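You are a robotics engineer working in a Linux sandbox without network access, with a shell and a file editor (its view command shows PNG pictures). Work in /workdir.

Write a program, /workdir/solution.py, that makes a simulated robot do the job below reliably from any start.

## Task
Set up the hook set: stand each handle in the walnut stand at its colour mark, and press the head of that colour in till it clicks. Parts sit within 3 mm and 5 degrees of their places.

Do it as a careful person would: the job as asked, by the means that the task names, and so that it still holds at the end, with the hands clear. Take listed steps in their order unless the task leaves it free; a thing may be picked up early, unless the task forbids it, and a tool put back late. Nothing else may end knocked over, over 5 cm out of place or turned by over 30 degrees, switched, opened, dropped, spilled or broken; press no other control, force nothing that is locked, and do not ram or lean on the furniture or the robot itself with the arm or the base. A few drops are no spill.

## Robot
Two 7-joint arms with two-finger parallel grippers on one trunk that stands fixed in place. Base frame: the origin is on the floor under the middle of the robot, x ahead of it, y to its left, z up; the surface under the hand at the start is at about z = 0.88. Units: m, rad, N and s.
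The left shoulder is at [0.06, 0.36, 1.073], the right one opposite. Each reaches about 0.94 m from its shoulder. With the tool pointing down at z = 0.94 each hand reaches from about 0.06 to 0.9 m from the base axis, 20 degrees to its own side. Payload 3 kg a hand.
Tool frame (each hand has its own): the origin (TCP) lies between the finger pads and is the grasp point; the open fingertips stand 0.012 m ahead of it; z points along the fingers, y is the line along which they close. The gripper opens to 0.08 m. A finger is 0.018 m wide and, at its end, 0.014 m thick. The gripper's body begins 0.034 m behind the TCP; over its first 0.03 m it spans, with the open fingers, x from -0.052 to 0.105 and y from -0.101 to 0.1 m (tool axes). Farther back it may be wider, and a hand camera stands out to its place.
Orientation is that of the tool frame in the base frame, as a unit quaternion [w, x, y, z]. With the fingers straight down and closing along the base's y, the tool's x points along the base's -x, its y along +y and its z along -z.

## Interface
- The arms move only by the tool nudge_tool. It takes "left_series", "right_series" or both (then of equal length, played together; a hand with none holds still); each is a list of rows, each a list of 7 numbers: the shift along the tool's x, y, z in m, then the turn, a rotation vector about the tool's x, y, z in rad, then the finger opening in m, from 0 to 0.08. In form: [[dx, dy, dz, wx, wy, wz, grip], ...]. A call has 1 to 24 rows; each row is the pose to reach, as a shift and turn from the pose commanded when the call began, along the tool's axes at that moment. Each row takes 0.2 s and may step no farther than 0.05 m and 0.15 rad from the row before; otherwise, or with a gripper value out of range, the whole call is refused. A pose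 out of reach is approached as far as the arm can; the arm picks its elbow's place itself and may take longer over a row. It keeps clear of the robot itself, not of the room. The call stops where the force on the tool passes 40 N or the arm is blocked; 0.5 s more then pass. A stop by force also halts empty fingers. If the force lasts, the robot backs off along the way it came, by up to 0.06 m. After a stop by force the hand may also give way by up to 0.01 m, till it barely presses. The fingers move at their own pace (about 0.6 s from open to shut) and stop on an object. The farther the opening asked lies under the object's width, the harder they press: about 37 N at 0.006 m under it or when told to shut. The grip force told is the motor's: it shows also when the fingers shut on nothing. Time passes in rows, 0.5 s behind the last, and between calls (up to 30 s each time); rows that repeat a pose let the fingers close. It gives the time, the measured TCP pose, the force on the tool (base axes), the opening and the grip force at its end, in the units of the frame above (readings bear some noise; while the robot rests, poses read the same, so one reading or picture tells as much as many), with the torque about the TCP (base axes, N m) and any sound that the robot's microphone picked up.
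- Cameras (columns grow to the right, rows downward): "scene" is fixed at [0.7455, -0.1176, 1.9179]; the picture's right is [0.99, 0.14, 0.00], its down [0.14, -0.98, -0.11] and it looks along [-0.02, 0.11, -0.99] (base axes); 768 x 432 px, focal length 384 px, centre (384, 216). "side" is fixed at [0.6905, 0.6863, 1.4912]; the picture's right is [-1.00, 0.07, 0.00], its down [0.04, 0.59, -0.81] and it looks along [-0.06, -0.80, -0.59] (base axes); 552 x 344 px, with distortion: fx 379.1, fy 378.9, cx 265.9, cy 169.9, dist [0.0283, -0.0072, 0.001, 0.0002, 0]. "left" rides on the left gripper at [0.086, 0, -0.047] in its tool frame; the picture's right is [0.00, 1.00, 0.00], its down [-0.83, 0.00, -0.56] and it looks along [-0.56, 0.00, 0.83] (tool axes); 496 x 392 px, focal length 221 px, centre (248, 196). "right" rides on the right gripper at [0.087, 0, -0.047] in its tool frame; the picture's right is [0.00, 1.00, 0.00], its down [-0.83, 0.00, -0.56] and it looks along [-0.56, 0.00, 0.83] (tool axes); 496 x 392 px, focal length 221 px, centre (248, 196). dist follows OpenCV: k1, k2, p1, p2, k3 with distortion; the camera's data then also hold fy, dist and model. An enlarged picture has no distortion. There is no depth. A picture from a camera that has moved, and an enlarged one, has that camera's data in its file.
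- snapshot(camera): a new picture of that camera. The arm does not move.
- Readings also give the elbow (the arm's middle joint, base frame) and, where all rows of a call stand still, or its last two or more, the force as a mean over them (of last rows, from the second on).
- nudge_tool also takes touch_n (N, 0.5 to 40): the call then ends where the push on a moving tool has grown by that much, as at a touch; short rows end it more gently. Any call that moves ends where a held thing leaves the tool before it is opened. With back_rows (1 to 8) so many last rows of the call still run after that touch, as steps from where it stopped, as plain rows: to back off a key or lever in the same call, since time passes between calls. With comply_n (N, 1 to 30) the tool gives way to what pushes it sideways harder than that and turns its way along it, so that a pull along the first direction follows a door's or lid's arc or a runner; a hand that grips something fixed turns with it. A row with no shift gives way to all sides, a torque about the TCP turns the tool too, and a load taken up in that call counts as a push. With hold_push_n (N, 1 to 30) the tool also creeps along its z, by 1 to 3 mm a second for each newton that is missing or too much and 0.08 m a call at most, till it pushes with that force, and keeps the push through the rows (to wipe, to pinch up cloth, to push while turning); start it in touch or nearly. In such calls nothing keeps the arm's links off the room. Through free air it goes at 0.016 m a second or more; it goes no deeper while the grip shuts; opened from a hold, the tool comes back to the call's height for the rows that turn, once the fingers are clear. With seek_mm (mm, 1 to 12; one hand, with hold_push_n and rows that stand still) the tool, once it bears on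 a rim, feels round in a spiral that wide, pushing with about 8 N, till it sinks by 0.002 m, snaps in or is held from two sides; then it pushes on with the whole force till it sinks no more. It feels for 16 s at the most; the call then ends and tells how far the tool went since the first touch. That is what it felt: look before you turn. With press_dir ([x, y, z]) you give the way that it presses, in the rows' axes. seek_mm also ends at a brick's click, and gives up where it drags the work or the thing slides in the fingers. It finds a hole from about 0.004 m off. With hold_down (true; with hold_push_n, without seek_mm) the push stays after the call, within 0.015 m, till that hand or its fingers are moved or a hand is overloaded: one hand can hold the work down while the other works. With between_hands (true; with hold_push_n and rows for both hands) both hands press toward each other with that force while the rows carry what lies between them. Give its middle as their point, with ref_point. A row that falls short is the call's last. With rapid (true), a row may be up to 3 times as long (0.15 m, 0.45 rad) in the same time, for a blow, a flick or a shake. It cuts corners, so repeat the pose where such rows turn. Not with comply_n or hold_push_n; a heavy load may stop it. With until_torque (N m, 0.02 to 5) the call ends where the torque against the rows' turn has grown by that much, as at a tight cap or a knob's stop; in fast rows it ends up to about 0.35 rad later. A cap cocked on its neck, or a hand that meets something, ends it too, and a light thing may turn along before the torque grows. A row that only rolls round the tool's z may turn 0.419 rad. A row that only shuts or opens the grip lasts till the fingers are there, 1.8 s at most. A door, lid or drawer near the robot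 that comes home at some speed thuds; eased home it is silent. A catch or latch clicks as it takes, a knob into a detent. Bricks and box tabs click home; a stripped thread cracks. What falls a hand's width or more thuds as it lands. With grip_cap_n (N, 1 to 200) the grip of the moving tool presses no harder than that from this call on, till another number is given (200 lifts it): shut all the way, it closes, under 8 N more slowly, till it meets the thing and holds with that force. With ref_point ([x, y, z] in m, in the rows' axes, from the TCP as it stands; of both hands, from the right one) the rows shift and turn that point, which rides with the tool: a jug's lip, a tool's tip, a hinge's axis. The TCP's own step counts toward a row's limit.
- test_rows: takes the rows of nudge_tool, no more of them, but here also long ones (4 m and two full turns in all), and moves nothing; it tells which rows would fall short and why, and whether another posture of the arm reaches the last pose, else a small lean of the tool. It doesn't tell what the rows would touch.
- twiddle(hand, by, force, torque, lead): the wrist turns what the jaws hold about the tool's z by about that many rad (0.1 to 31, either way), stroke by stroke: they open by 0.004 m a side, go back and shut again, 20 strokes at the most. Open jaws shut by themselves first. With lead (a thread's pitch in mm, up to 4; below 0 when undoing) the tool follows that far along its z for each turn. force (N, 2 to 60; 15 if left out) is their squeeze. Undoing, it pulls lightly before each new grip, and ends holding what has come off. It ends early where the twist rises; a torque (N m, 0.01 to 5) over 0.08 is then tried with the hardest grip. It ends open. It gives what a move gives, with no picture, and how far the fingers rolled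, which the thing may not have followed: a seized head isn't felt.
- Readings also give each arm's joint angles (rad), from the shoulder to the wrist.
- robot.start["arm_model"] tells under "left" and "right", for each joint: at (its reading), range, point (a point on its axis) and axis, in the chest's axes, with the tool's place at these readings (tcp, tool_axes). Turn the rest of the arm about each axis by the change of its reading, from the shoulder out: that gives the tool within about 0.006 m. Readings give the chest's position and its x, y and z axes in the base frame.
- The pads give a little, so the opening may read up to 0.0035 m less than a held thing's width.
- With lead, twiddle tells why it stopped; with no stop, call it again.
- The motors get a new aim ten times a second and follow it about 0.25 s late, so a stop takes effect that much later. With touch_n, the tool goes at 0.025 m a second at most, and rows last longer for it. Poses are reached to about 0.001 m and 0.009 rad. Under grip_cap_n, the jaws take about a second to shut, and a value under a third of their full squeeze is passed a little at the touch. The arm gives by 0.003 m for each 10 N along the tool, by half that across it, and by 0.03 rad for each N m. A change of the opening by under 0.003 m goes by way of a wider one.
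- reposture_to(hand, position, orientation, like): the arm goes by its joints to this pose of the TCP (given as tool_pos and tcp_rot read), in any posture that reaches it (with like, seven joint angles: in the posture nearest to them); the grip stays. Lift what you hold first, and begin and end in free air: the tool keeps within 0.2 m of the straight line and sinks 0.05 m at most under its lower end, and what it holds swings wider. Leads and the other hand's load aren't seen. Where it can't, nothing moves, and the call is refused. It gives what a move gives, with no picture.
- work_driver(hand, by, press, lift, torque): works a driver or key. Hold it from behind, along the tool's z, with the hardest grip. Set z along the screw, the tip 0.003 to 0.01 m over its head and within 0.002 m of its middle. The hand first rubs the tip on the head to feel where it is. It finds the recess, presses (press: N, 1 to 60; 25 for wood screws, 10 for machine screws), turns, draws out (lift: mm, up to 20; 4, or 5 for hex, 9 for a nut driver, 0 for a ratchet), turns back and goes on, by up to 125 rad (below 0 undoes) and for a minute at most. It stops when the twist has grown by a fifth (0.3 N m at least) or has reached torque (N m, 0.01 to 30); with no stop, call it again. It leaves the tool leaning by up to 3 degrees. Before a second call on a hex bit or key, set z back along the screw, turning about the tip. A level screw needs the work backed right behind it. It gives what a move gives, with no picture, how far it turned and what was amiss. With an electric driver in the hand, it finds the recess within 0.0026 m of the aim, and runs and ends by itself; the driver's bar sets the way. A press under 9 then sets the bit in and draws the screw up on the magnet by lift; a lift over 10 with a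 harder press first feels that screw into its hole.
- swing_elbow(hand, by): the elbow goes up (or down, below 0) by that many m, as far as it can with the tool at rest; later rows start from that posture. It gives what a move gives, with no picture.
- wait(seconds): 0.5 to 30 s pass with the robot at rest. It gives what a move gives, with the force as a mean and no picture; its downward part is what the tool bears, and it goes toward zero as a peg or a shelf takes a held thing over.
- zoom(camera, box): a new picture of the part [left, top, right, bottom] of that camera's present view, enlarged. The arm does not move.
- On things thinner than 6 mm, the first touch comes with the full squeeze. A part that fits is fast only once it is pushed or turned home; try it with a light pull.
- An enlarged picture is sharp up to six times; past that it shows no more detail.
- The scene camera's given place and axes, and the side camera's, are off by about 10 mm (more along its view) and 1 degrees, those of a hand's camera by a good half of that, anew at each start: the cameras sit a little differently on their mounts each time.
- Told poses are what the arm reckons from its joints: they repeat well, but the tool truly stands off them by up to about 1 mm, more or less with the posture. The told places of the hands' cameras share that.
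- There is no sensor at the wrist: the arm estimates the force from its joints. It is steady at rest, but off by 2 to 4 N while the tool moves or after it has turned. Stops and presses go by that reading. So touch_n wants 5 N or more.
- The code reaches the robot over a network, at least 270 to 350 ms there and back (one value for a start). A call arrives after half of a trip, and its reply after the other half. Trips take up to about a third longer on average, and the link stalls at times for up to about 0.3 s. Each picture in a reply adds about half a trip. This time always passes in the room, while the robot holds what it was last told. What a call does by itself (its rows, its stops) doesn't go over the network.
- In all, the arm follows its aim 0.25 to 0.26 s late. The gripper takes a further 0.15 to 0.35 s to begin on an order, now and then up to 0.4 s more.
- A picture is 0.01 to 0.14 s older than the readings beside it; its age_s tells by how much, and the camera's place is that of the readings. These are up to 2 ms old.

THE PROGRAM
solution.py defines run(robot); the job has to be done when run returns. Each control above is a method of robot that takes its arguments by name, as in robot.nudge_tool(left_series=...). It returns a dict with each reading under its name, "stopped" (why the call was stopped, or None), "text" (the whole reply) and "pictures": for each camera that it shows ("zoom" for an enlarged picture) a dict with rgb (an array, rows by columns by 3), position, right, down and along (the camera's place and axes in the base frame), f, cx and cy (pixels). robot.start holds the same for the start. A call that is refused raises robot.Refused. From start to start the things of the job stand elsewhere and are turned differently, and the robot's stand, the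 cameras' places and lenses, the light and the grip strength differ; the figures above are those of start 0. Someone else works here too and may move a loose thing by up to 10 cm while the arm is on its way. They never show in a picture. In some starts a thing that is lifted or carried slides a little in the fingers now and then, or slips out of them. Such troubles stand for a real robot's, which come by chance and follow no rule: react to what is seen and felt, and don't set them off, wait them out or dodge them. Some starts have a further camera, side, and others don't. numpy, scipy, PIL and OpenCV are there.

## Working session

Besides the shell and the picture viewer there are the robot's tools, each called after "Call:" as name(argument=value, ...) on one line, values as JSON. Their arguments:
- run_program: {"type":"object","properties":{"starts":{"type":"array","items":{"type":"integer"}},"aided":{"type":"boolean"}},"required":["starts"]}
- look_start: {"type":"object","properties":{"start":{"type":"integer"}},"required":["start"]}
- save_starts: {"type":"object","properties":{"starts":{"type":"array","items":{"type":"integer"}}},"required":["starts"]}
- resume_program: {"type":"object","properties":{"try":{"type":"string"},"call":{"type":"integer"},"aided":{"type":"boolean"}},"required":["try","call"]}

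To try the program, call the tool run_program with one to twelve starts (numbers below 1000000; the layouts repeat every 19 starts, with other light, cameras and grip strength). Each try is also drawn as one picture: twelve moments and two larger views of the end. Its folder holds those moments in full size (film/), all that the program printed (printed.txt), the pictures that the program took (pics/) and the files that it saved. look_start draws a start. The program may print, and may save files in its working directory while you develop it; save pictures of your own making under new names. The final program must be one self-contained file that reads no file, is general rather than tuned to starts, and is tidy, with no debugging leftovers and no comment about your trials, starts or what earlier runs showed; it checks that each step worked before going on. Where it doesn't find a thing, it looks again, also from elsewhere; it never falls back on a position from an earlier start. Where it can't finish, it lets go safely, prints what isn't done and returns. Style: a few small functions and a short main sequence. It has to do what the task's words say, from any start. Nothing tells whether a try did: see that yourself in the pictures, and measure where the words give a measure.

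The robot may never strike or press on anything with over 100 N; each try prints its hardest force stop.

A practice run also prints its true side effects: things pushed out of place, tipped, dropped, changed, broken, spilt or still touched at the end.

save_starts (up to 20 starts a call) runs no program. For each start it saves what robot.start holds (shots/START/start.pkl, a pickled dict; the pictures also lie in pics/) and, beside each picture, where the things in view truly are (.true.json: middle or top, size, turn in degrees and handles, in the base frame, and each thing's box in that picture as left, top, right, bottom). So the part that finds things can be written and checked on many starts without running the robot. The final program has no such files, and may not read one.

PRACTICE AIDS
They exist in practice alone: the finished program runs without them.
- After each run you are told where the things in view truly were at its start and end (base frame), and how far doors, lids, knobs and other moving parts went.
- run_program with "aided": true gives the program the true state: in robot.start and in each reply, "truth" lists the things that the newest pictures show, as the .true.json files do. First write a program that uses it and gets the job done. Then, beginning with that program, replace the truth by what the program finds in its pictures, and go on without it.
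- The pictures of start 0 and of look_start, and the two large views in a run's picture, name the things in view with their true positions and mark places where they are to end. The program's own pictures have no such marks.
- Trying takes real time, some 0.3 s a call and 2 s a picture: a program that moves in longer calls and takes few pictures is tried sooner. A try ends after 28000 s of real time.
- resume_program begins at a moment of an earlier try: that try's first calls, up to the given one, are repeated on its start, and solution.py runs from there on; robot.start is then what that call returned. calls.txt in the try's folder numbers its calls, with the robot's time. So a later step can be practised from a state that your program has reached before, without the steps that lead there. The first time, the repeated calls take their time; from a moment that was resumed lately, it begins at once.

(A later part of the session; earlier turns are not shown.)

```bash
cd /workdir && cat build.sh && wc -l src/*.py && cat dev/log.py && cat dev/drop.py && cat dev/resc.sh && cat dev/sumry.sh
```

```text
#!/bin/bash
# build.sh dev|final
cd /workdir
if [ "$1" = final ]; then cat src/*.py | grep -v '# dev$' > solution.py; else cat src/*.py dev/log.py > solution.py; fi
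python -c "import solution"
  429 src/10_vision.py
  152 src/20_arm.py
  124 src/30_bench.py
  169 src/40_parts.py
  152 src/50_stand.py
  107 src/55_fallen.py
   76 src/60_job.py
 1209 total

# ---- development wrapper ----
import json as _json, time as _time, traceback as _tb
np.set_printoptions(precision=4,suppress=True,linewidth=250)
_L=[None]
def note(*a): print('#%d'%(_L[0].n if _L[0] else 0),*[round(float(x),4) if isinstance(x,(float,np.floating)) else x for x in a])
class _Logged:
    def __init__(s, robot):
        s._r=robot; s.start=robot.start; s.Refused=robot.Refused; s.n=0; s.f=open('log.jsonl','w'); s._put('start',{},robot.start); _L[0]=s
    def _put(s,name,kw,x):
        s.truth=x.get('truth')
        extra=[l for l in x.get('text','').split('\n') if l and not l.startswith(('left_','right_','chest','time'))] if name not in('start','snapshot','zoom') else []
        s.f.write(_json.dumps({'n':s.n,'call':name,'kw':kw,**{k:v for k,v in x.items() if k not in('pictures','text','arm_model')},'extra':extra,'npic':len(x.get('pictures',{}))},default=lambda o:o.tolist())+'\n'); s.f.flush()
    def __getattr__(s,name):
        def call(**kw):
            s.n+=1
            x=getattr(s._r,name)(**kw); s._put(name,kw,x); return x
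        return call
_run=run
def run(robot):
    try: _run(_Logged(robot))
    except Exception: print('CRASH',_tb.format_exc())
    finally: print('cpu',_time.process_time()); print(' \n'*1500)
import pickle as _pk
_View=View.__init__
def _vi(s,picture,white,mount):
    _View(s,picture,white,mount); s._src=(_L[0].n if _L[0] else 0,np.array(white),np.array(mount))
View.__init__=_vi
def _rec(name):
    f=globals()[name]
    def g(view,*a):
        r=f(view,*a)
        if _L[0]:
            with open('vis.pkl','ab') as o: _pk.dump(dict(fn=name,src=[v._src for v in view] if isinstance(view,list) else view._src,args=[(x.kind,x.colour) if isinstance(x,Part) else None if callable(x) else x for x in a],res=r,truth=_L[0].truth),o)
        return r
    globals()[name]=g
for _n in ('find_upright','find_held','find_socket','find_stand','find_lying'):
    if _n in globals(): _rec(_n)

# ---- experiment: let parts go on the way
_rng=np.random.default_rng(); _aim=aim; _dropped=set(); _DROP=[False]; _N=[0]
def aim(bench,arm,part):
    if part not in _dropped and _rng.random()<DROP_P and len(_dropped)<DROP_N: _dropped.add(part); _DROP[0]=arm.hand
    return _aim(bench,arm,part)
_ga=_Logged.__getattr__
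def _g(s,name):
    f=_ga(s,name)
    def call(**kw):
        k=f'{_DROP[0]}_series'
        if name=='nudge_tool' and k in kw:
            rows=kw[k]=(kw[k]+[list(kw[k][-1]) for _ in range(6)])[:24]; i=_rng.integers(0,max(len(rows)-9,1)); _DROP[0]=False
            for r in rows[i:i+2]: r[6]=0.022
            note('DROP',i,len(rows))
        return f(**kw)
    return call
_Logged.__getattr__=_g
#!/bin/bash
cd /workdir
for d in runs/$1*; do sed -i '/^ *$/d' $d/printed.txt; echo == $d; grep -v ' take \| gap \| held \| over \| socket \| press 20\| press 8 -\?[0-4]\.\| press 7 -\?[0-6]\.\| mount \| front \| pulled \|#[0-9][0-9]\? home\| trouble\| pull .*None\|spotted.*None\|slipped out' $d/printed.txt | sed 's/array//g; s/  */ /g' | cut -c1-${2:-210}; done
#!/bin/bash
# sumry.sh RUNPREFIX
cd /workdir
for d in runs/$1*; do sed -i "/^ *$/d" $d/printed.txt; echo "== $d pulls $(grep -c ' pull ' $d/printed.txt)"; grep -v '^ *$' $d/printed.txt | grep -v '^#\|^cpu\|All seven' | cut -c1-200; grep " home " $d/printed.txt | tail -n +4; grep "unseen [a-z]\|trouble\|press [78] [0-9][0-9]" $d/printed.txt;  grep ' pull ' $d/printed.txt | grep -v None | cut -c1-250; done
```

```bash
cd /workdir && cat src/10_vision.py
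```

```text
"""Set up the hook set: seven handles into the walnut stand, then a head into each handle."""
import re
from collections import Counter
from contextlib import suppress
from functools import cache, cached_property, partial
from itertools import chain, combinations, product

import cv2
import numpy as np
from scipy.optimize import least_squares
from scipy.spatial.transform import Rotation

UP = np.array([0.0, 0.0, 1.0])
TABLE_Z = 0.88

# Colours in the order of the stand's marks: hue range, saturation range, typical tint.
COLOURS = {
    "red": ((350, 374), (0.53, 1.0), (1.00, 0.29, 0.28)),
    "orange": ((16, 32), (0.58, 1.0), (1.00, 0.52, 0.22)),
    "yellow": ((38, 62), (0.53, 1.0), (1.00, 0.82, 0.21)),
    "green": ((70, 150), (0.30, 1.0), (0.52, 1.00, 0.48)),
    "blue": ((195, 245), (0.20, 1.0), (0.30, 0.53, 1.00)),
    "purple": ((250, 316), (0.20, 1.0), (0.76, 0.50, 1.00)),
    "pink": ((316, 366), (0.25, 0.53), (1.00, 0.57, 0.71)),
}

STAND_SIZE = np.array([0.33, 0.09])
STAND_TOP = TABLE_Z + 0.044
HANDLE_TOP = TABLE_Z + 0.104
HOOK_TOP = TABLE_Z + 0.176
HOLES = {c: np.array([0.044 * (i - 3), 0.014]) for i, c in enumerate(COLOURS)}
HOLE_RADIUS = 0.0089
MARK_OFFSET = np.array([0.0, -0.0299])
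MARK_SIZE = np.array([0.0352, 0.0176])
CORNERS = np.array([[-0.5, -0.5], [0.5, -0.5], [0.5, 0.5], [-0.5, 0.5]])
RIM = STAND_SIZE * np.vstack([np.linspace(a, b, n, endpoint=False)
                              for a, b, n in zip(CORNERS, np.roll(CORNERS, -1, 0), (16, 4, 16, 4))])
PEG = 0.013
CELL = 0.002


# ---------------------------------------------------------------- shapes

def unit(v):
    return v / np.linalg.norm(v)


def level(angle):
    """The horizontal direction at that angle from the base's x."""
    return np.array([np.cos(angle), np.sin(angle), 0.0])


def turn_onto(a, b):
    """The smallest rotation that takes the direction a to the direction b."""
    return Rotation.align_vectors([b], [a])[0].as_matrix()


def lathe(*profile):
    """Points of a body turned about z, from (height, radius) pairs."""
    a = np.linspace(0, 2 * np.pi, 40, endpoint=False)
    return np.vstack([np.c_[r * np.cos(a), r * np.sin(a), np.full(40, h)] for h, r in profile])


def grid(middle, span, z):
    """Places at the height z, CELL apart, within span of a middle in x and y."""
    xs, ys = (np.arange(-s, s, CELL) + c for c, s in zip(middle, np.broadcast_to(span, 2)))
    return np.stack(np.meshgrid(xs, ys, [z], indexing="ij"), -1)[:, :, 0]


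def on_stand(stand, points, z=STAND_TOP):
    """Base-frame places of points given in the plan of a stand at (x, y, yaw)."""
    (x, y, yaw), (u, v) = np.moveaxis(stand, -1, 0), np.moveaxis(points, -1, 0)
    cos, sin = np.cos(yaw), np.sin(yaw)
    return np.stack(np.broadcast_arrays(x + u * cos - v * sin, y + u * sin + v * cos, z), -1)


def apart(a, b):
    """How far the corners of two stands are from each other at most."""
    return np.linalg.norm(on_stand(a, CORNERS * STAND_SIZE) - on_stand(b, CORNERS * STAND_SIZE), axis=1).max()


def stand_bulk(stand):
    """Points round the stand and its hooks."""
    return np.vstack([on_stand(stand, CORNERS * (STAND_SIZE + 0.008), z) for z in (TABLE_Z, STAND_TOP)]
                     + [on_stand(stand, HOLES["green"] + CORNERS * [0.29, 0.02], HOOK_TOP)])


def stand_shapes(stand, z=STAND_TOP):
    """The marks and holes of the stand, as (convex point cloud, colour) pairs."""
    rim = lathe((0, HOLE_RADIUS))[:, :2]
    marks = [(on_stand(stand, h + MARK_OFFSET + CORNERS * MARK_SIZE, z), c) for c, h in HOLES.items()]
    return marks + [(on_stand(stand, h + rim, z - 0.001), "dark") for h in HOLES.values()]


class Part:
    """A handle or a head. Heights count along its axis from its foot."""

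    def __init__(self, kind, colour):
        self.kind, self.colour, self.index = kind, colour, list(COLOURS).index(colour)
        if kind == "handle":
            self.length, self.grip_at = 0.092, 0.084
            self.stored_z, self.seated_z, self.mouth_z = TABLE_Z + 0.006, TABLE_Z + 0.012, STAND_TOP
            self.sections = [(0.028, 0.0085), (0.06, 0.0085), (0.08, 0.0073), (0.092, 0.0073)]
            self.bodies = [(lathe((0, 0.007), (0.0015, 0.0085), (0.055, 0.0085), (0.092, 0.0074)), colour),
                           (lathe((0.0917, 0.0031)), "dark")]
        else:
            d = 0.004 + 0.001 * self.index
            self.length, self.grip_at = 0.085, 0.075
            self.stored_z, self.seated_z, self.mouth_z = TABLE_Z + 0.011, HANDLE_TOP - PEG, HANDLE_TOP
            self.sections = [(PEG, 0.0075), (0.022, 0.0075), (0.04, d / 2), (0.085 - 1.2 * d, d / 2)]
            self.bodies = [(lathe((PEG, 0.0075), (0.025, 0.0075), (0.029, d / 2 + 0.0005)), colour),
                           (lathe((0.029, d / 2), (0.085 - 1.05 * d, d / 2), (0.085 - 0.4 * d, 0.38 * d),
                                  (0.085, 0.16 * d)), colour)]
        self.sunk = self.sections[0][0]  # in its block
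        self.bulk = lathe(*[(height, 0.012) for height in np.linspace(0.02, self.length, 5)])

    def __str__(self):
        return f"{self.colour} {self.kind}"

    def width(self, height):
        return 2 * np.interp(height, *zip(*self.sections))

    def shapes(self, foot, axis=UP, sunk=0.0):
        """What shows of the part when it is sunk that deep in a hole, as (convex point cloud, colour) pairs."""
        turn = turn_onto(UP, axis)
        return [(foot + np.maximum(cloud, [-1, -1, sunk]) @ turn.T, colour) for cloud, colour in self.bodies]


# ---------------------------------------------------------------- seeing

def white_of(rgb):
    """The colour cast of a camera, from the bright and pale part of its picture."""
    rgb = rgb.reshape(-1, 3).astype(np.float32)
    top = rgb.max(1)
    white = np.median(rgb[(rgb.min(1) > 0.7 * top) & (top >= np.percentile(top, 50)) & (top < 250)], 0)
    return white / white.mean()


def sample(image, uv):
    uv = np.clip(uv, -1e4, 1e4).astype(np.float32)
    return cv2.remap(image, uv[..., 0], uv[..., 1], cv2.INTER_LINEAR)


class View:
    """A picture and the place of its camera, corrected by how that sits on its mount."""

    def __init__(self, picture, white, mount):
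        self.rgb = cv2.GaussianBlur(picture["rgb"].astype(np.float32) / white, (0, 0), 0.7)
        self.f, self.centre = picture["f"], np.array([picture["cx"], picture["cy"]]) - 0.5
        axes = np.column_stack([picture["right"], picture["down"], picture["along"]])
        self.told = np.array(picture["position"]), Rotation.from_matrix(axes).as_matrix()
        self.remount(mount)

    def remount(self, mount):
        self.eye = self.told[0] + self.told[1] @ mount[:3]
        self.axes = self.told[1] @ Rotation.from_rotvec(mount[3:]).as_matrix()

    def project(self, points):
        p = (points - self.eye) @ self.axes
        return self.centre + self.f * p[..., :2] / np.maximum(p[..., 2:], 1e-3)

    def ground(self, uv, z):
        """Where the rays through these pixels meet the level z."""
        rays = (uv - self.centre) / self.f @ self.axes[:, :2].T + self.axes[:, 2]
        return self.eye + rays * (z - self.eye[2]) / np.minimum(rays[..., 2:], -1e-3)

    def shows(self, uv, margin=0):
        return np.all((uv >= margin) & (uv <= np.array(self.rgb.shape[1::-1]) - 1 - margin), -1)

    def erase(self, cloud):
        """Paint out what a convex cloud covers."""
        cv2.fillConvexPoly(self.rgb, cv2.convexHull(self.project(cloud).round().astype(np.int32)), (200, 200, 200))
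        return self

    @cached_property
    def hsv(self):
        return cv2.cvtColor(self.rgb, cv2.COLOR_RGB2HSV)

    def mask(self, hues, saturations, *_):
        h, s, v = np.moveaxis(self.hsv, 2, 0)
        within = ((h - hues[0]) % 360 <= hues[1] - hues[0]) & (s >= saturations[0]) & (s <= saturations[1])
        return (within & (v > 30)).astype(np.float32)

    @cached_property
    def coloured(self):
        return np.max([self.mask(*ranges) for ranges in COLOURS.values()], 0)


def outline(view, cloud, count=48):
    """Evenly spaced points on a convex cloud's outline, as weights of its points, and their normals."""
    uv = view.project(cloud)
    hull = cv2.convexHull(uv.astype(np.float32), returnPoints=False)[:, 0]
    after = np.roll(hull, -1)
    sides = uv[after] - uv[hull]
    lengths = np.linalg.norm(sides, axis=1) + 1e-9
    ends = np.cumsum(lengths)
    at = (np.arange(count) + 0.5) / count * ends[-1]
    i = np.searchsorted(ends, at)
    weights = np.zeros((count, len(cloud)))
    weights[np.arange(count), hull[i]] = (ends[i] - at) / lengths[i]
    weights[np.arange(count), after[i]] = 1 - (ends[i] - at) / lengths[i]
    return weights, sides[i, ::-1] * [1, -1] / lengths[i, None]


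def contrast(inside, outside, colour):
    """From 0 to 1, how plainly that colour ends between two sets of pixels."""
    if colour == "dark":
        change = 0.8 - (inside.max(-1) + 5) / (outside.max(-1) + 5)
    else:
        within, without = (np.linalg.norm((rgb + 2) / (rgb.max(-1, keepdims=True) + 2) - COLOURS[colour][2], axis=-1)
                           for rgb in (inside, outside))
        change = (without - within - 0.06) * (within < 0.45)
    return np.clip(change / 0.3, 0, 1)


def find_edges(view, uv, normals, colour, reach):
    """Along each normal, where that colour ends within reach pixels, and whether it clearly does."""
    step = max(0.5, reach / 16)
    lag = int(np.ceil(1.5 / step))
    offsets = step * np.arange(-np.ceil(reach / step) - lag, np.ceil(reach / step) + lag + 1)
    rgb = sample(view.rgb, uv[:, None] + offsets[:, None] * normals[:, None])
    slope = np.linalg.norm(np.gradient(rgb, axis=1), axis=2)[:, lag:-lag] / step
    score = (slope * contrast(rgb[:, :-2 * lag], rgb[:, 2 * lag:], colour))[:, 1:-1]
    score *= (slope[:, 1:-1] >= slope[:, :-2]) & (slope[:, 1:-1] > slope[:, 2:])
    rows, best = np.arange(len(uv)), score.argmax(1) + 1
    a, b, c = (slope[rows, best + k] for k in (-1, 0, 1))
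    shift = offsets[best + lag] + step * (c - a) / np.maximum(2 * (2 * b - a - c), 1e-6)
    return uv + shift[:, None] * normals, (score.max(1) > 0.5) & view.shows(uv, offsets[-1])


def plainness(view, shapes, shifts):
    """For each of many small shifts, how plainly the outlines of these shapes show there."""
    score = 0
    for cloud, colour in shapes:
        weights, normals = outline(view, cloud)
        uv = view.project(weights @ cloud + shifts[:, None])
        across = normals * max(1.5, 0.0007 * view.f / np.linalg.norm(cloud[0] - view.eye))
        score += contrast(sample(view.rgb, uv - across), sample(view.rgb, uv + across), colour).mean(1)
    return score / len(shapes)


def fit(scene, guess, spread, reaches):
    """Fit the numbers of a model to the edges in pictures.

    scene(x) lists (view, convex cloud, colour). Edges are sought within each of the reaches (m) in
    turn, and spread tells how far each number may be from its guess. Gives the numbers and, for each
    shape, the share of its outline that was found.
    """
    x = guess = np.array(guess, float)
    for reach in reaches:
        matches = []
        for view, cloud, colour in scene(x):
            weights, normals = outline(view, cloud)
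            pixels = np.clip(reach * view.f / np.linalg.norm(cloud[0] - view.eye), 1.5, 60)
            edges, clear = find_edges(view, view.project(weights @ cloud), normals, colour, pixels)
            matches.append((weights[clear], edges[clear], normals[clear] / (0.25 * pixels)))

        def misses(y):
            return [np.sum((view.project(weights @ cloud) - edges) * normals, 1)
                    for (view, cloud, _), (weights, edges, normals) in zip(scene(y), matches)]

        def residuals(step):
            return np.concatenate(misses(x + step * spread) + [((x - guess) / spread + step) / 3])

        x = x + least_squares(residuals, np.zeros(len(x)), loss="cauchy", max_nfev=15, ftol=1e-4).x * spread
    return x, np.array([np.sum(abs(m) < 2) / 48 for m in misses(x)])


def find_stand(view):
    """The stand's (x, y, yaw) from its colour marks and holes, or None."""
    marks, masks = [], {c: view.mask(*COLOURS[c]) for c in COLOURS}
    for colour, mask in masks.items():
        _, _, stats, middles = cv2.connectedComponentsWithStats(mask.astype(np.uint8))
        places = view.ground(middles[1:], STAND_TOP)
        areas = stats[1:, 4] * ((places - view.eye) @ view.axes[:, 2] / view.f) ** 2 / MARK_SIZE.prod()
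        marks += [(HOLES[colour] + MARK_OFFSET, p) for p in places[(areas > 0.3) & (areas < 1.6)]]
    guesses = []
    for (a, p), (b, q) in combinations(marks, 2):
        if b[0] > a[0] and abs(np.linalg.norm(q - p) - (b[0] - a[0])) < 0.012:
            yaw = np.arctan2(q[1] - p[1], q[0] - p[0])
            middle = (p + q) / 2 - on_stand(yaw * UP, (a + b) / 2)
            guesses.append(np.append(middle[:2], yaw))
    spots = MARK_OFFSET + np.vstack([CORNERS * 0.7, CORNERS * 0.3]) * MARK_SIZE

    def marks_seen(stand):
        return sum(sample(masks[c], view.project(on_stand(stand, h + spots))[None]).mean() for c, h in HOLES.items())

    guesses = sorted((g for g in guesses if marks_seen(g) > 1.5), key=marks_seen, reverse=True)
    fits = []
    while guesses and len(fits) < 4:  # the row of seated handles can pass for the row of marks at first sight
        fits.append(fit(lambda x: [(view, *shape) for shape in stand_shapes(x)],
                        guesses[0], [0.01, 0.01, 0.1], (0.005, 0.002, 0.001)))
        guesses = [g for g in guesses if apart(g, guesses[0]) > 0.015]
    stand, found = max(fits, key=lambda result: result[1].sum(), default=(None, np.zeros(1)))
    DBG['stand'] = found, [f[1].sum() for f in fits]  # dev
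    return stand if found.sum() > 3.3 else None


def spot_upright(view, part, z, around, span):
    """The likeliest foot of the part standing at height z within span of a place, or None."""
    feet = grid(around, span, z)
    distance = CELL * np.hypot(*np.mgrid[-8:9, -8:9])
    # Bare metal mirrors the wood, which turns a part's hue toward that of the next colour.
    own = view.mask(*COLOURS[part.colour]) - view.mask(*list(COLOURS.values())[part.index - 1])
    shape = share = 0
    for height, radius in part.sections:
        uv = view.project(feet + height * UP)
        disc, ring = distance < radius - 0.0005, abs(distance - radius - 0.004) < 0.002
        shape += cv2.filter2D(sample(view.coloured, uv), -1, disc / disc.sum() - 0.8 * ring / ring.sum())
        share += cv2.filter2D(sample(own, uv), -1, disc / disc.sum())
    score = np.maximum(shape, 0) * share / len(part.sections) ** 2
    best = np.unravel_index(score.argmax(), score.shape)
    DBG['spot'] = score[best]  # dev
    return feet[best] if score[best] > 0.15 else None


def fit_upright(view, part, guess):
    """The foot of the part standing within a centimetre of a guess, by its outline, or None."""
    shifts = grid([0, 0], 0.02, 0).reshape(-1, 3) / 2
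    guess = guess + shifts[plainness(view, part.shapes(guess, UP, part.sunk), shifts).argmax()]
    xy, found = fit(lambda x: [(view, *s) for s in part.shapes(np.append(x, guess[2]), UP, part.sunk)],
                    guess[:2], [0.003, 0.003], (0.0015, 0.0007))
    DBG['found'] = found  # dev
    return np.append(xy, guess[2]) if found[0] > 0.18 and found.mean() > 0.25 else None


def find_upright(view, part, z, around, span):
    """The foot of the part standing at height z within span of a place, or None."""
    guess = spot_upright(view, part, z, around, span)
    return None if guess is None else fit_upright(view, part, guess)


def shows_upright(view, part, foot):
    """Whether the part's colour shows where its upper half would be if it stood on that foot."""
    rings = foot + lathe(*[(height, 0.002) for height in np.linspace(0.04, 0.075, 8)]).reshape(8, -1, 3)
    share = sample(view.mask(*COLOURS[part.colour]), view.project(rings)).max(1).mean()
    DBG.setdefault('shares', []).append(round(float(share), 2))  # dev
    return share > 0.4


def find_held(view, part, foot, axis, pinch, across):
    """The foot and axis of a part that may have slid or swung in the fingers since a guess, or None.

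    The fingers pinch it at the place pinch, closing along across.
    """
    axes = np.array([unit(np.cross(across, axis)), across, axis])
    hang = (pinch - foot) @ axis - 0.005
    play = 6 if part.kind == "handle" else 0  # mm ahead or back; a head's outline does not tell this from a slide

    def pose(x):
        swung = unit(axis + x[3:] @ axes[:2])
        return foot + hang * axis + x[:2] @ axes[:2] + (x[2] - hang) * swung, swung

    def scene(x):
        return [(view, *shape) for shape in part.shapes(*pose(x))]

    slides = 0.001 * np.mgrid[-play:play + 1, -1:2, -26:21:1.5].reshape(3, -1).T
    guesses, scores = [], []
    for swing in np.linspace(-0.4, 0.4, 51):
        swung = pose(np.array([0, 0, 0, swing, 0]))
        guesses += [np.c_[slides, np.tile([swing, 0], (len(slides), 1))]]
        scores += [plainness(view, part.shapes(*swung), slides @ [*axes[:2], swung[1]])]
    guesses = np.vstack(guesses)
    guess = guesses[np.argmax(np.concatenate(scores) - abs(guesses) @ [8, 8, 1, 0.1, 0])]
    slid = fit(scene, guess, [0.00001 + 0.0001 * play, 0.0005, 0.001, 0.03, 0.005], (0.002, 0.001, 0.0005))
    stayed = fit(scene, np.zeros(5), [0.001, 0.0005, 0.00001, 0.03, 0.005], (0.004, 0.002, 0.001, 0.0005))
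    DBG['free'] = slid[0]  # dev
    needed = 0.05 if abs(slid[0][2]) > 0.003 else 0.25  # a slide of a few mm hardly shows
    x, found = slid if slid[1].sum() > stayed[1].sum() + needed else stayed
    DBG['held'] = x, found  # dev
    return pose(x) if found.mean() > 0.18 else None


def spot_lying(views, part, around, span):
    """The likeliest middle and direction of the part lying within span of a place, or None."""
    cells = CELL * np.moveaxis(np.mgrid[-30:31, -30:31], 0, -1)
    masks = [view.mask(*COLOURS[part.colour]) for view in views]
    most, best = 0.3, None
    for z in TABLE_Z + np.array([0.007, 0.022, 0.035, 0.05])[:4 if len(views) > 1 else 1]:
        middles = grid(around, span, z)
        own = np.mean([sample(mask, view.project(middles)) for view, mask in zip(views, masks)], 0)
        for angle in np.radians(np.arange(0, 180, 4)):
            along, across = (abs(cells @ level(a)[:2]) for a in (angle, angle + np.pi / 2))
            bar = (along < 0.4 * part.length) & (across < part.width(0.05) / 2)
            ring = abs(np.maximum(along - part.length / 2 + 0.006, across) - 0.014) < 0.003
            score = cv2.filter2D(own, -1, bar / bar.sum() - 2 * ring / ring.sum())
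            if score.max() > most:
                most, best = score.max(), (middles.reshape(-1, 3)[score.argmax()], level(angle))
    DBG['spot'] = most  # dev
    return best


def find_lying(views, part, around):
    """The foot and axis of the part lying near a place, from views of it from several sides, or None."""
    spotted = spot_lying(views, part, around, 0.1)
    if spotted is None:
        return None
    middle, way = spotted

    def pose(x):
        axis = unit(level(x[3]) + x[4] * UP)
        return x[:3] - axis * part.length / 2, axis

    def scene(x):
        return [(view, *shape) for view in views for shape in part.shapes(*pose(x)) if shape[1] == part.colour]

    fits = [fit(scene, np.r_[middle, np.arctan2(way[1], way[0]) + flip, 0], [0.005] * 3 + [0.05, 0.1],
                (0.01, 0.005, 0.002, 0.001, 0.0005)) for flip in (0, np.pi)]
    DBG['lying'] = [f[1].round(2) for f in fits]  # dev
    x, found = max(fits, key=lambda result: result[1].mean())
    return pose(x) if found.mean() > 0.25 else None


def find_front(view):
    """The x of the table's front edge: the plainest straight step in colour ahead of the robot."""
    places = grid([0.6, view.eye[1] / 2], [0.15, 0.25], TABLE_Z)
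    rgb = sample(view.rgb, view.project(places))
    steps = np.percentile(np.linalg.norm(rgb[4:] - rgb[:-4], axis=2), 40, axis=1)
    return places[steps.argmax() + 2, 0, 0]


def find_clutter(view, places):
    """Which places of a grid on the table are taken by something."""
    things = cv2.morphologyEx(view.mask((0, 360), (0.22, 1.0)), cv2.MORPH_CLOSE, np.ones((9, 9)))
    taken = np.minimum(*(sample(things, view.project(places + height * UP)) for height in (0, 0.024))) > 0.5
    return cv2.morphologyEx(taken.astype(np.uint8), cv2.MORPH_OPEN, np.ones((7, 7))) > 0


DBG = {}  # dev
```

```bash
cd /workdir && cat src/20_arm.py src/30_bench.py
```

```text
# ---------------------------------------------------------------- the arms

LEAN = np.radians(30)  # of the fingers: the palm then clears the neighbours and the camera looks down
REACH = 0.875  # from the shoulder, in plan, at the height of the parts
POSTURE = [0.0, 0.2, 0.0, 1.8, 0.0, 0.7, -3.1]
MOST_ROWS = 24
# Opposite corners, in the tool's axes, of the palm with the wrist and of the camera with its stalk.
BODY = np.array([[[-0.052, -0.104, -0.2], [0.032, 0.104, -0.034]], [[0.0, -0.02, -0.11], [0.105, 0.02, -0.034]]])


class Trouble(Exception):
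    """A step has not worked."""


def facing(yaw, lean=LEAN):
    """The tool's axes with the fingers leaning from straight down toward yaw, the camera ahead of them."""
    return Rotation.from_euler("ZY", [yaw, -lean]).as_matrix() @ np.diag([1.0, -1.0, -1.0])


def turn_between(a, b):
    """The rotation vector, in the axes a, that takes them to the axes b."""
    return Rotation.from_matrix(a.T @ b).as_rotvec()


def clearance(points, pos, axes):
    """How far the gripper's body keeps from these points in that pose."""
    local = ((points - pos) @ axes)[:, None]
    return np.maximum(BODY[:, 0] - local, local - BODY[:, 1]).max(-1).min(initial=1.0)


class Arm:
    """One arm, its camera and what it holds."""

    def __init__(self, robot, hand):
        self.robot, self.hand = robot, hand
        self.side = 1 if hand == "left" else -1
        self.shoulder = np.array([0.06, 0.36 * self.side, 1.073])
        self.parking = np.array([0.66, 0.42 * self.side, 1.22]), facing(0.0)
        self.opening, self.held, self.clicked = 0.08, None, False
        self.white, self.mount, self.frame = None, np.zeros(6), None
        self.read(robot.start)

    def read(self, reply):
        self.pos = np.array(reply[f"{self.hand}_tool_pos"])
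        self.axes = Rotation.from_quat(np.roll(reply[f"{self.hand}_tcp_rot"], -1)).as_matrix()
        self.gap = reply[f"{self.hand}_finger_gap"]
        self.joints = reply[f"{self.hand}_joint angles"]
        self.stopped = reply.get("stopped")
        self.clicked |= bool(re.search("heard:.*(snap|click)", reply.get("text", "")))
        if self.held and (self.gap < 0.0015 or "left the tool" in (self.stopped or "")):
            self.held = None
            self.grip(0.015)
            raise Trouble("it slipped out of the fingers")

    def distance(self, places):
        return np.linalg.norm((places - self.shoulder)[..., :2], axis=-1)

    def bearing(self, places):
        return np.arctan2(places[..., 1] - self.shoulder[1], places[..., 0] - self.shoulder[0])

    def overreach(self, pos, axes):
        """How far the wrist would be beyond its reach in that pose, in plan."""
        along = axes[:, 2]
        back = self.shoulder + 0.1 * UP - pos
        wrist = pos - 0.2104 * along + 0.088 * unit(back - (back @ along) * along)
        return self.distance(wrist) - np.sqrt(0.712 ** 2 - (wrist[2] - self.shoulder[2]) ** 2)

    def in_reach(self, pos, axes):
        """That pose, drawn in as far as the arm's reach asks."""
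        return pos - max(self.overreach(pos, axes), 0) * level(self.bearing(pos)), axes

    def reposture(self, pos, axes):
        orientation = np.roll(Rotation.from_matrix(axes).as_quat(), 1)
        self.read(self.robot.reposture_to(hand=self.hand, position=pos.tolist(), orientation=orientation.tolist(),
                                          like=POSTURE))

    def move(self, *poses, step=0.045, **options):
        """Go straight from pose to pose and let the arm settle. Tells whether nothing stopped it."""
        path = [(self.pos, self.axes)]
        for pos, axes in poses:
            begin, turned = path[-1]
            turn = turn_between(turned, axes)
            rows = 1 + int(max(np.linalg.norm(pos - begin) / step, np.linalg.norm(turn) / 0.12))
            path += [(begin + k * (pos - begin), turned @ Rotation.from_rotvec(k * turn).as_matrix())
                     for k in np.minimum(np.arange(1, rows + 3) / rows, 1)]
        for i in range(0, len(path) - 1, MOST_ROWS):
            begin, turned = path[i]
            rows = [np.r_[(pos - begin) @ turned, turn_between(turned, axes), self.opening].tolist()
                    for pos, axes in path[i + 1:i + 1 + MOST_ROWS]]
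            self.read(self.robot.nudge_tool(**{f"{self.hand}_series": rows}, **options))
            if self.stopped:
                return False
        return True

    def shift(self, by, **options):
        return self.move((self.pos + by, self.axes), **options)

    def go(self, *poses, **options):
        """A move through free air."""
        if not self.move(*poses, **options):
            raise Trouble(self.stopped)

    def travel(self, pos, axes, height):
        """Go up, over with the TCP at that height at least, and down."""
        over = [(np.append(p[:2], height), a) for p, a in ((self.pos, self.axes), (pos, axes)) if p[2] < height - 0.003]
        self.go(*[self.in_reach(*pose) for pose in over + [(pos, axes)]])

    def wound_up(self):
        """Whether the shoulder or the wrist has strayed so far from the working posture that it may meet its stop."""
        return abs(self.joints[2]) > 1.35 or self.axes[0, 0] < 0

    def grip(self, opening):
        self.opening = opening
        self.shift(np.zeros(3))

    def snapshot(self):
        picture = self.robot.snapshot(camera=self.hand)["pictures"][self.hand]
        if self.white is None:
            self.white = white_of(picture["rgb"])
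        self.frame = View(picture, self.white, self.mount), self.pos, self.axes
        return self.frame[0]

    def zoom(self, points, margin):
        """An enlarged view of these points, with a margin (m) around them."""
        view, pos, axes = self.frame
        view.remount(self.mount)
        around = np.array(points)[:, None] + margin * np.vstack([np.eye(3), -np.eye(3)])
        uv = view.project(pos + (around.reshape(-1, 3) - self.pos) @ self.axes @ axes.T)
        size = np.array(view.rgb.shape[1::-1])
        box = np.r_[np.clip(uv.min(0), 0, size - 40), np.clip(uv.max(0), 40, size)].round().astype(int)
        picture = self.robot.zoom(camera=self.hand, box=box.tolist())["pictures"]["zoom"]
        return View(picture, self.white, self.mount)

    def hold(self, foot, axis):
        """Note where the part in the fingers has its foot and its axis at present."""
        self.held = (foot - self.pos) @ self.axes, axis @ self.axes

    def load(self):
        """The held part's foot and axis in the base frame."""
        return self.pos + self.axes @ self.held[0], self.axes @ self.held[1]

    def hang(self):
        """How far the fingers or their load reach under the TCP."""
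        return max(self.pos[2] - self.load()[0][2], 0.02) if self.held else 0.02

    def standing(self, foot):
        """The pose in which the held part stands upright on that place."""
        axes = facing(self.bearing(foot))
        axes = turn_onto(axes @ self.held[1], UP) @ axes
        return foot - axes @ self.held[0], axes


# ---------------------------------------------------------------- the bench

TABLE_DEPTH = 0.42
# Poses for seeing the stand from several sides: ahead, outward, height, outward yaw, lean.
VIEWPOINTS = [(-0.02, -0.02, 1.09, -0.5, LEAN), (-0.04, 0.08, 1.10, 0.4, LEAN), (-0.08, -0.10, 1.10, -0.9, LEAN),
              (-0.12, -0.02, 1.09, -0.3, 1.0), (0.02, 0.05, 1.12, -0.3, 0.3), (-0.06, 0.15, 1.24, -0.2, LEAN)]


class Bench:
    """The arms, and what is known of the things before them."""

    def __init__(self, robot):
        self.robot = robot
        self.arms = {"handle": Arm(robot, "left"), "head": Arm(robot, "right")}
        self.parts = {(kind, colour): Part(kind, colour) for kind in self.arms for colour in COLOURS}
        self.stand = self.home = self.front = None
        self.seated = set()
        self.seen, self.taken_from = {}, {}  # the feet of parts in their blocks
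        self.fallen = {}  # the feet and axes of parts that lie about

    def colours(self, kind, seated):
        return [c for c in COLOURS if (self.parts[kind, c] in self.seated) == seated]

    def mouth(self, part):
        return on_stand(self.stand, HOLES[part.colour], part.mouth_z)

    def clear_z(self):
        """A height that is above everything on the table."""
        return (HOOK_TOP if self.colours("head", True) else HANDLE_TOP) + 0.028

    def seat(self, part):
        return on_stand(self.stand, HOLES[part.colour], part.seated_z)

    def obstacles(self):
        """Points round the stand and the parts in it."""
        return np.vstack([on_stand(self.stand, RIM)] + [self.seat(part) + part.bulk for part in self.seated])

    def travel(self, arm, pos, axes):
        """Take an arm and its load over everything to a pose, with the other arm out of the way."""
        for other in self.arms.values():
            if other is not arm:
                self.park(other)
        if arm.wound_up():
            self.park(arm)
        arm.travel(pos, axes, self.clear_z() + arm.hang())

    def park(self, arm):
        pos, axes = arm.parking
        if np.linalg.norm(arm.pos - pos) > 0.02:
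            arm.travel(pos, arm.axes if arm.wound_up() else axes, self.clear_z() + arm.hang())
        if arm.wound_up() or np.linalg.norm(turn_between(arm.axes, axes)) > 0.1:
            note('unwind', arm.hand, arm.joints)  # dev
            arm.reposture(pos, axes)

    def look_down(self, arm, place, z=1.2):
        """A picture from above that place, with the TCP at the height z."""
        yaw = arm.bearing(place)
        self.travel(arm, np.append(place[:2], z) - 0.05 * level(yaw), facing(yaw))
        return arm.snapshot()

    def stand_views(self, arm):
        """Pictures that may show the stand: from here, from over its last place, from all over the table."""
        yield arm.snapshot()
        if self.stand is not None:
            yield self.look_down(arm, on_stand(self.stand, MARK_OFFSET))
        for place in ([0.8, 0.1], [0.8, -0.1], [0.65, 0.0], [0.9, 0.25]):
            yield self.look_down(arm, np.array(place) * [1, arm.side])

    def see_stand(self, arm, dragged=False):
        """Find the stand anew. Where someone else has moved it, that is its place from now on."""
        for view in self.stand_views(arm):
            stand = find_stand(view)
            if stand is not None:
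                if self.stand is None or not dragged and apart(stand, self.stand) > 0.02:
                    self.home = stand
                    note('home', stand)  # dev
                self.stand = stand
                return view
            note('no stand')  # dev
        raise Trouble("the stand is not to be seen")


def fit_mount(views, mount, stand):
    """How a camera sits on its mount, such that all its views agree on the stand; None if they don't."""
    def scene(x):
        for view in views:
            view.remount(x[:6])
        shapes = stand_shapes(x[6:9], x[9])
        return [(view, *shape) for view in views for shape in shapes]

    x, found = fit(scene, np.r_[mount, stand, STAND_TOP], [0.005] * 3 + [0.01] * 3 + [0.02, 0.02, 0.1, 0.003],
                   (0.01, 0.005, 0.002, 0.001))
    shares = found.reshape(len(views), -1).mean(1)
    note('mount', x[:6] * 1000, x[6:], shares)  # dev
    return x[:6] if np.sum(shares < 0.3) <= 1 else None


def calibrate(bench, arm):
    """Look at the stand from several sides, to learn the true place of the arm's camera."""
    for _ in range(3):
        bench.travel(arm, np.array([0.70, 0.15 * arm.side, 1.2]), facing(-0.2 * arm.side))
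        bench.see_stand(arm)
        middle = on_stand(bench.stand, np.zeros(2), 0.0)
        middle -= level(arm.bearing(middle)) * max(arm.distance(middle) - 0.78, 0)
        views = []
        for ahead, outward, height, yaw, lean in VIEWPOINTS:
            arm.go((middle + [ahead, outward * arm.side, height], facing(yaw * arm.side, lean)))
            views.append(arm.snapshot())
        mount = fit_mount(views, arm.mount, bench.stand)
        if mount is not None:
            arm.mount, bench.stand = mount, None
            bench.front = find_front(bench.see_stand(arm))
            note('front', bench.front)  # dev
            return
    raise Trouble(f"the {arm.hand} camera's views of the stand do not agree")


def get_ready(bench):
    for arm in bench.arms.values():
        arm.reposture(*arm.parking)
    for kind in ("head", "handle"):
        calibrate(bench, bench.arms[kind])
```

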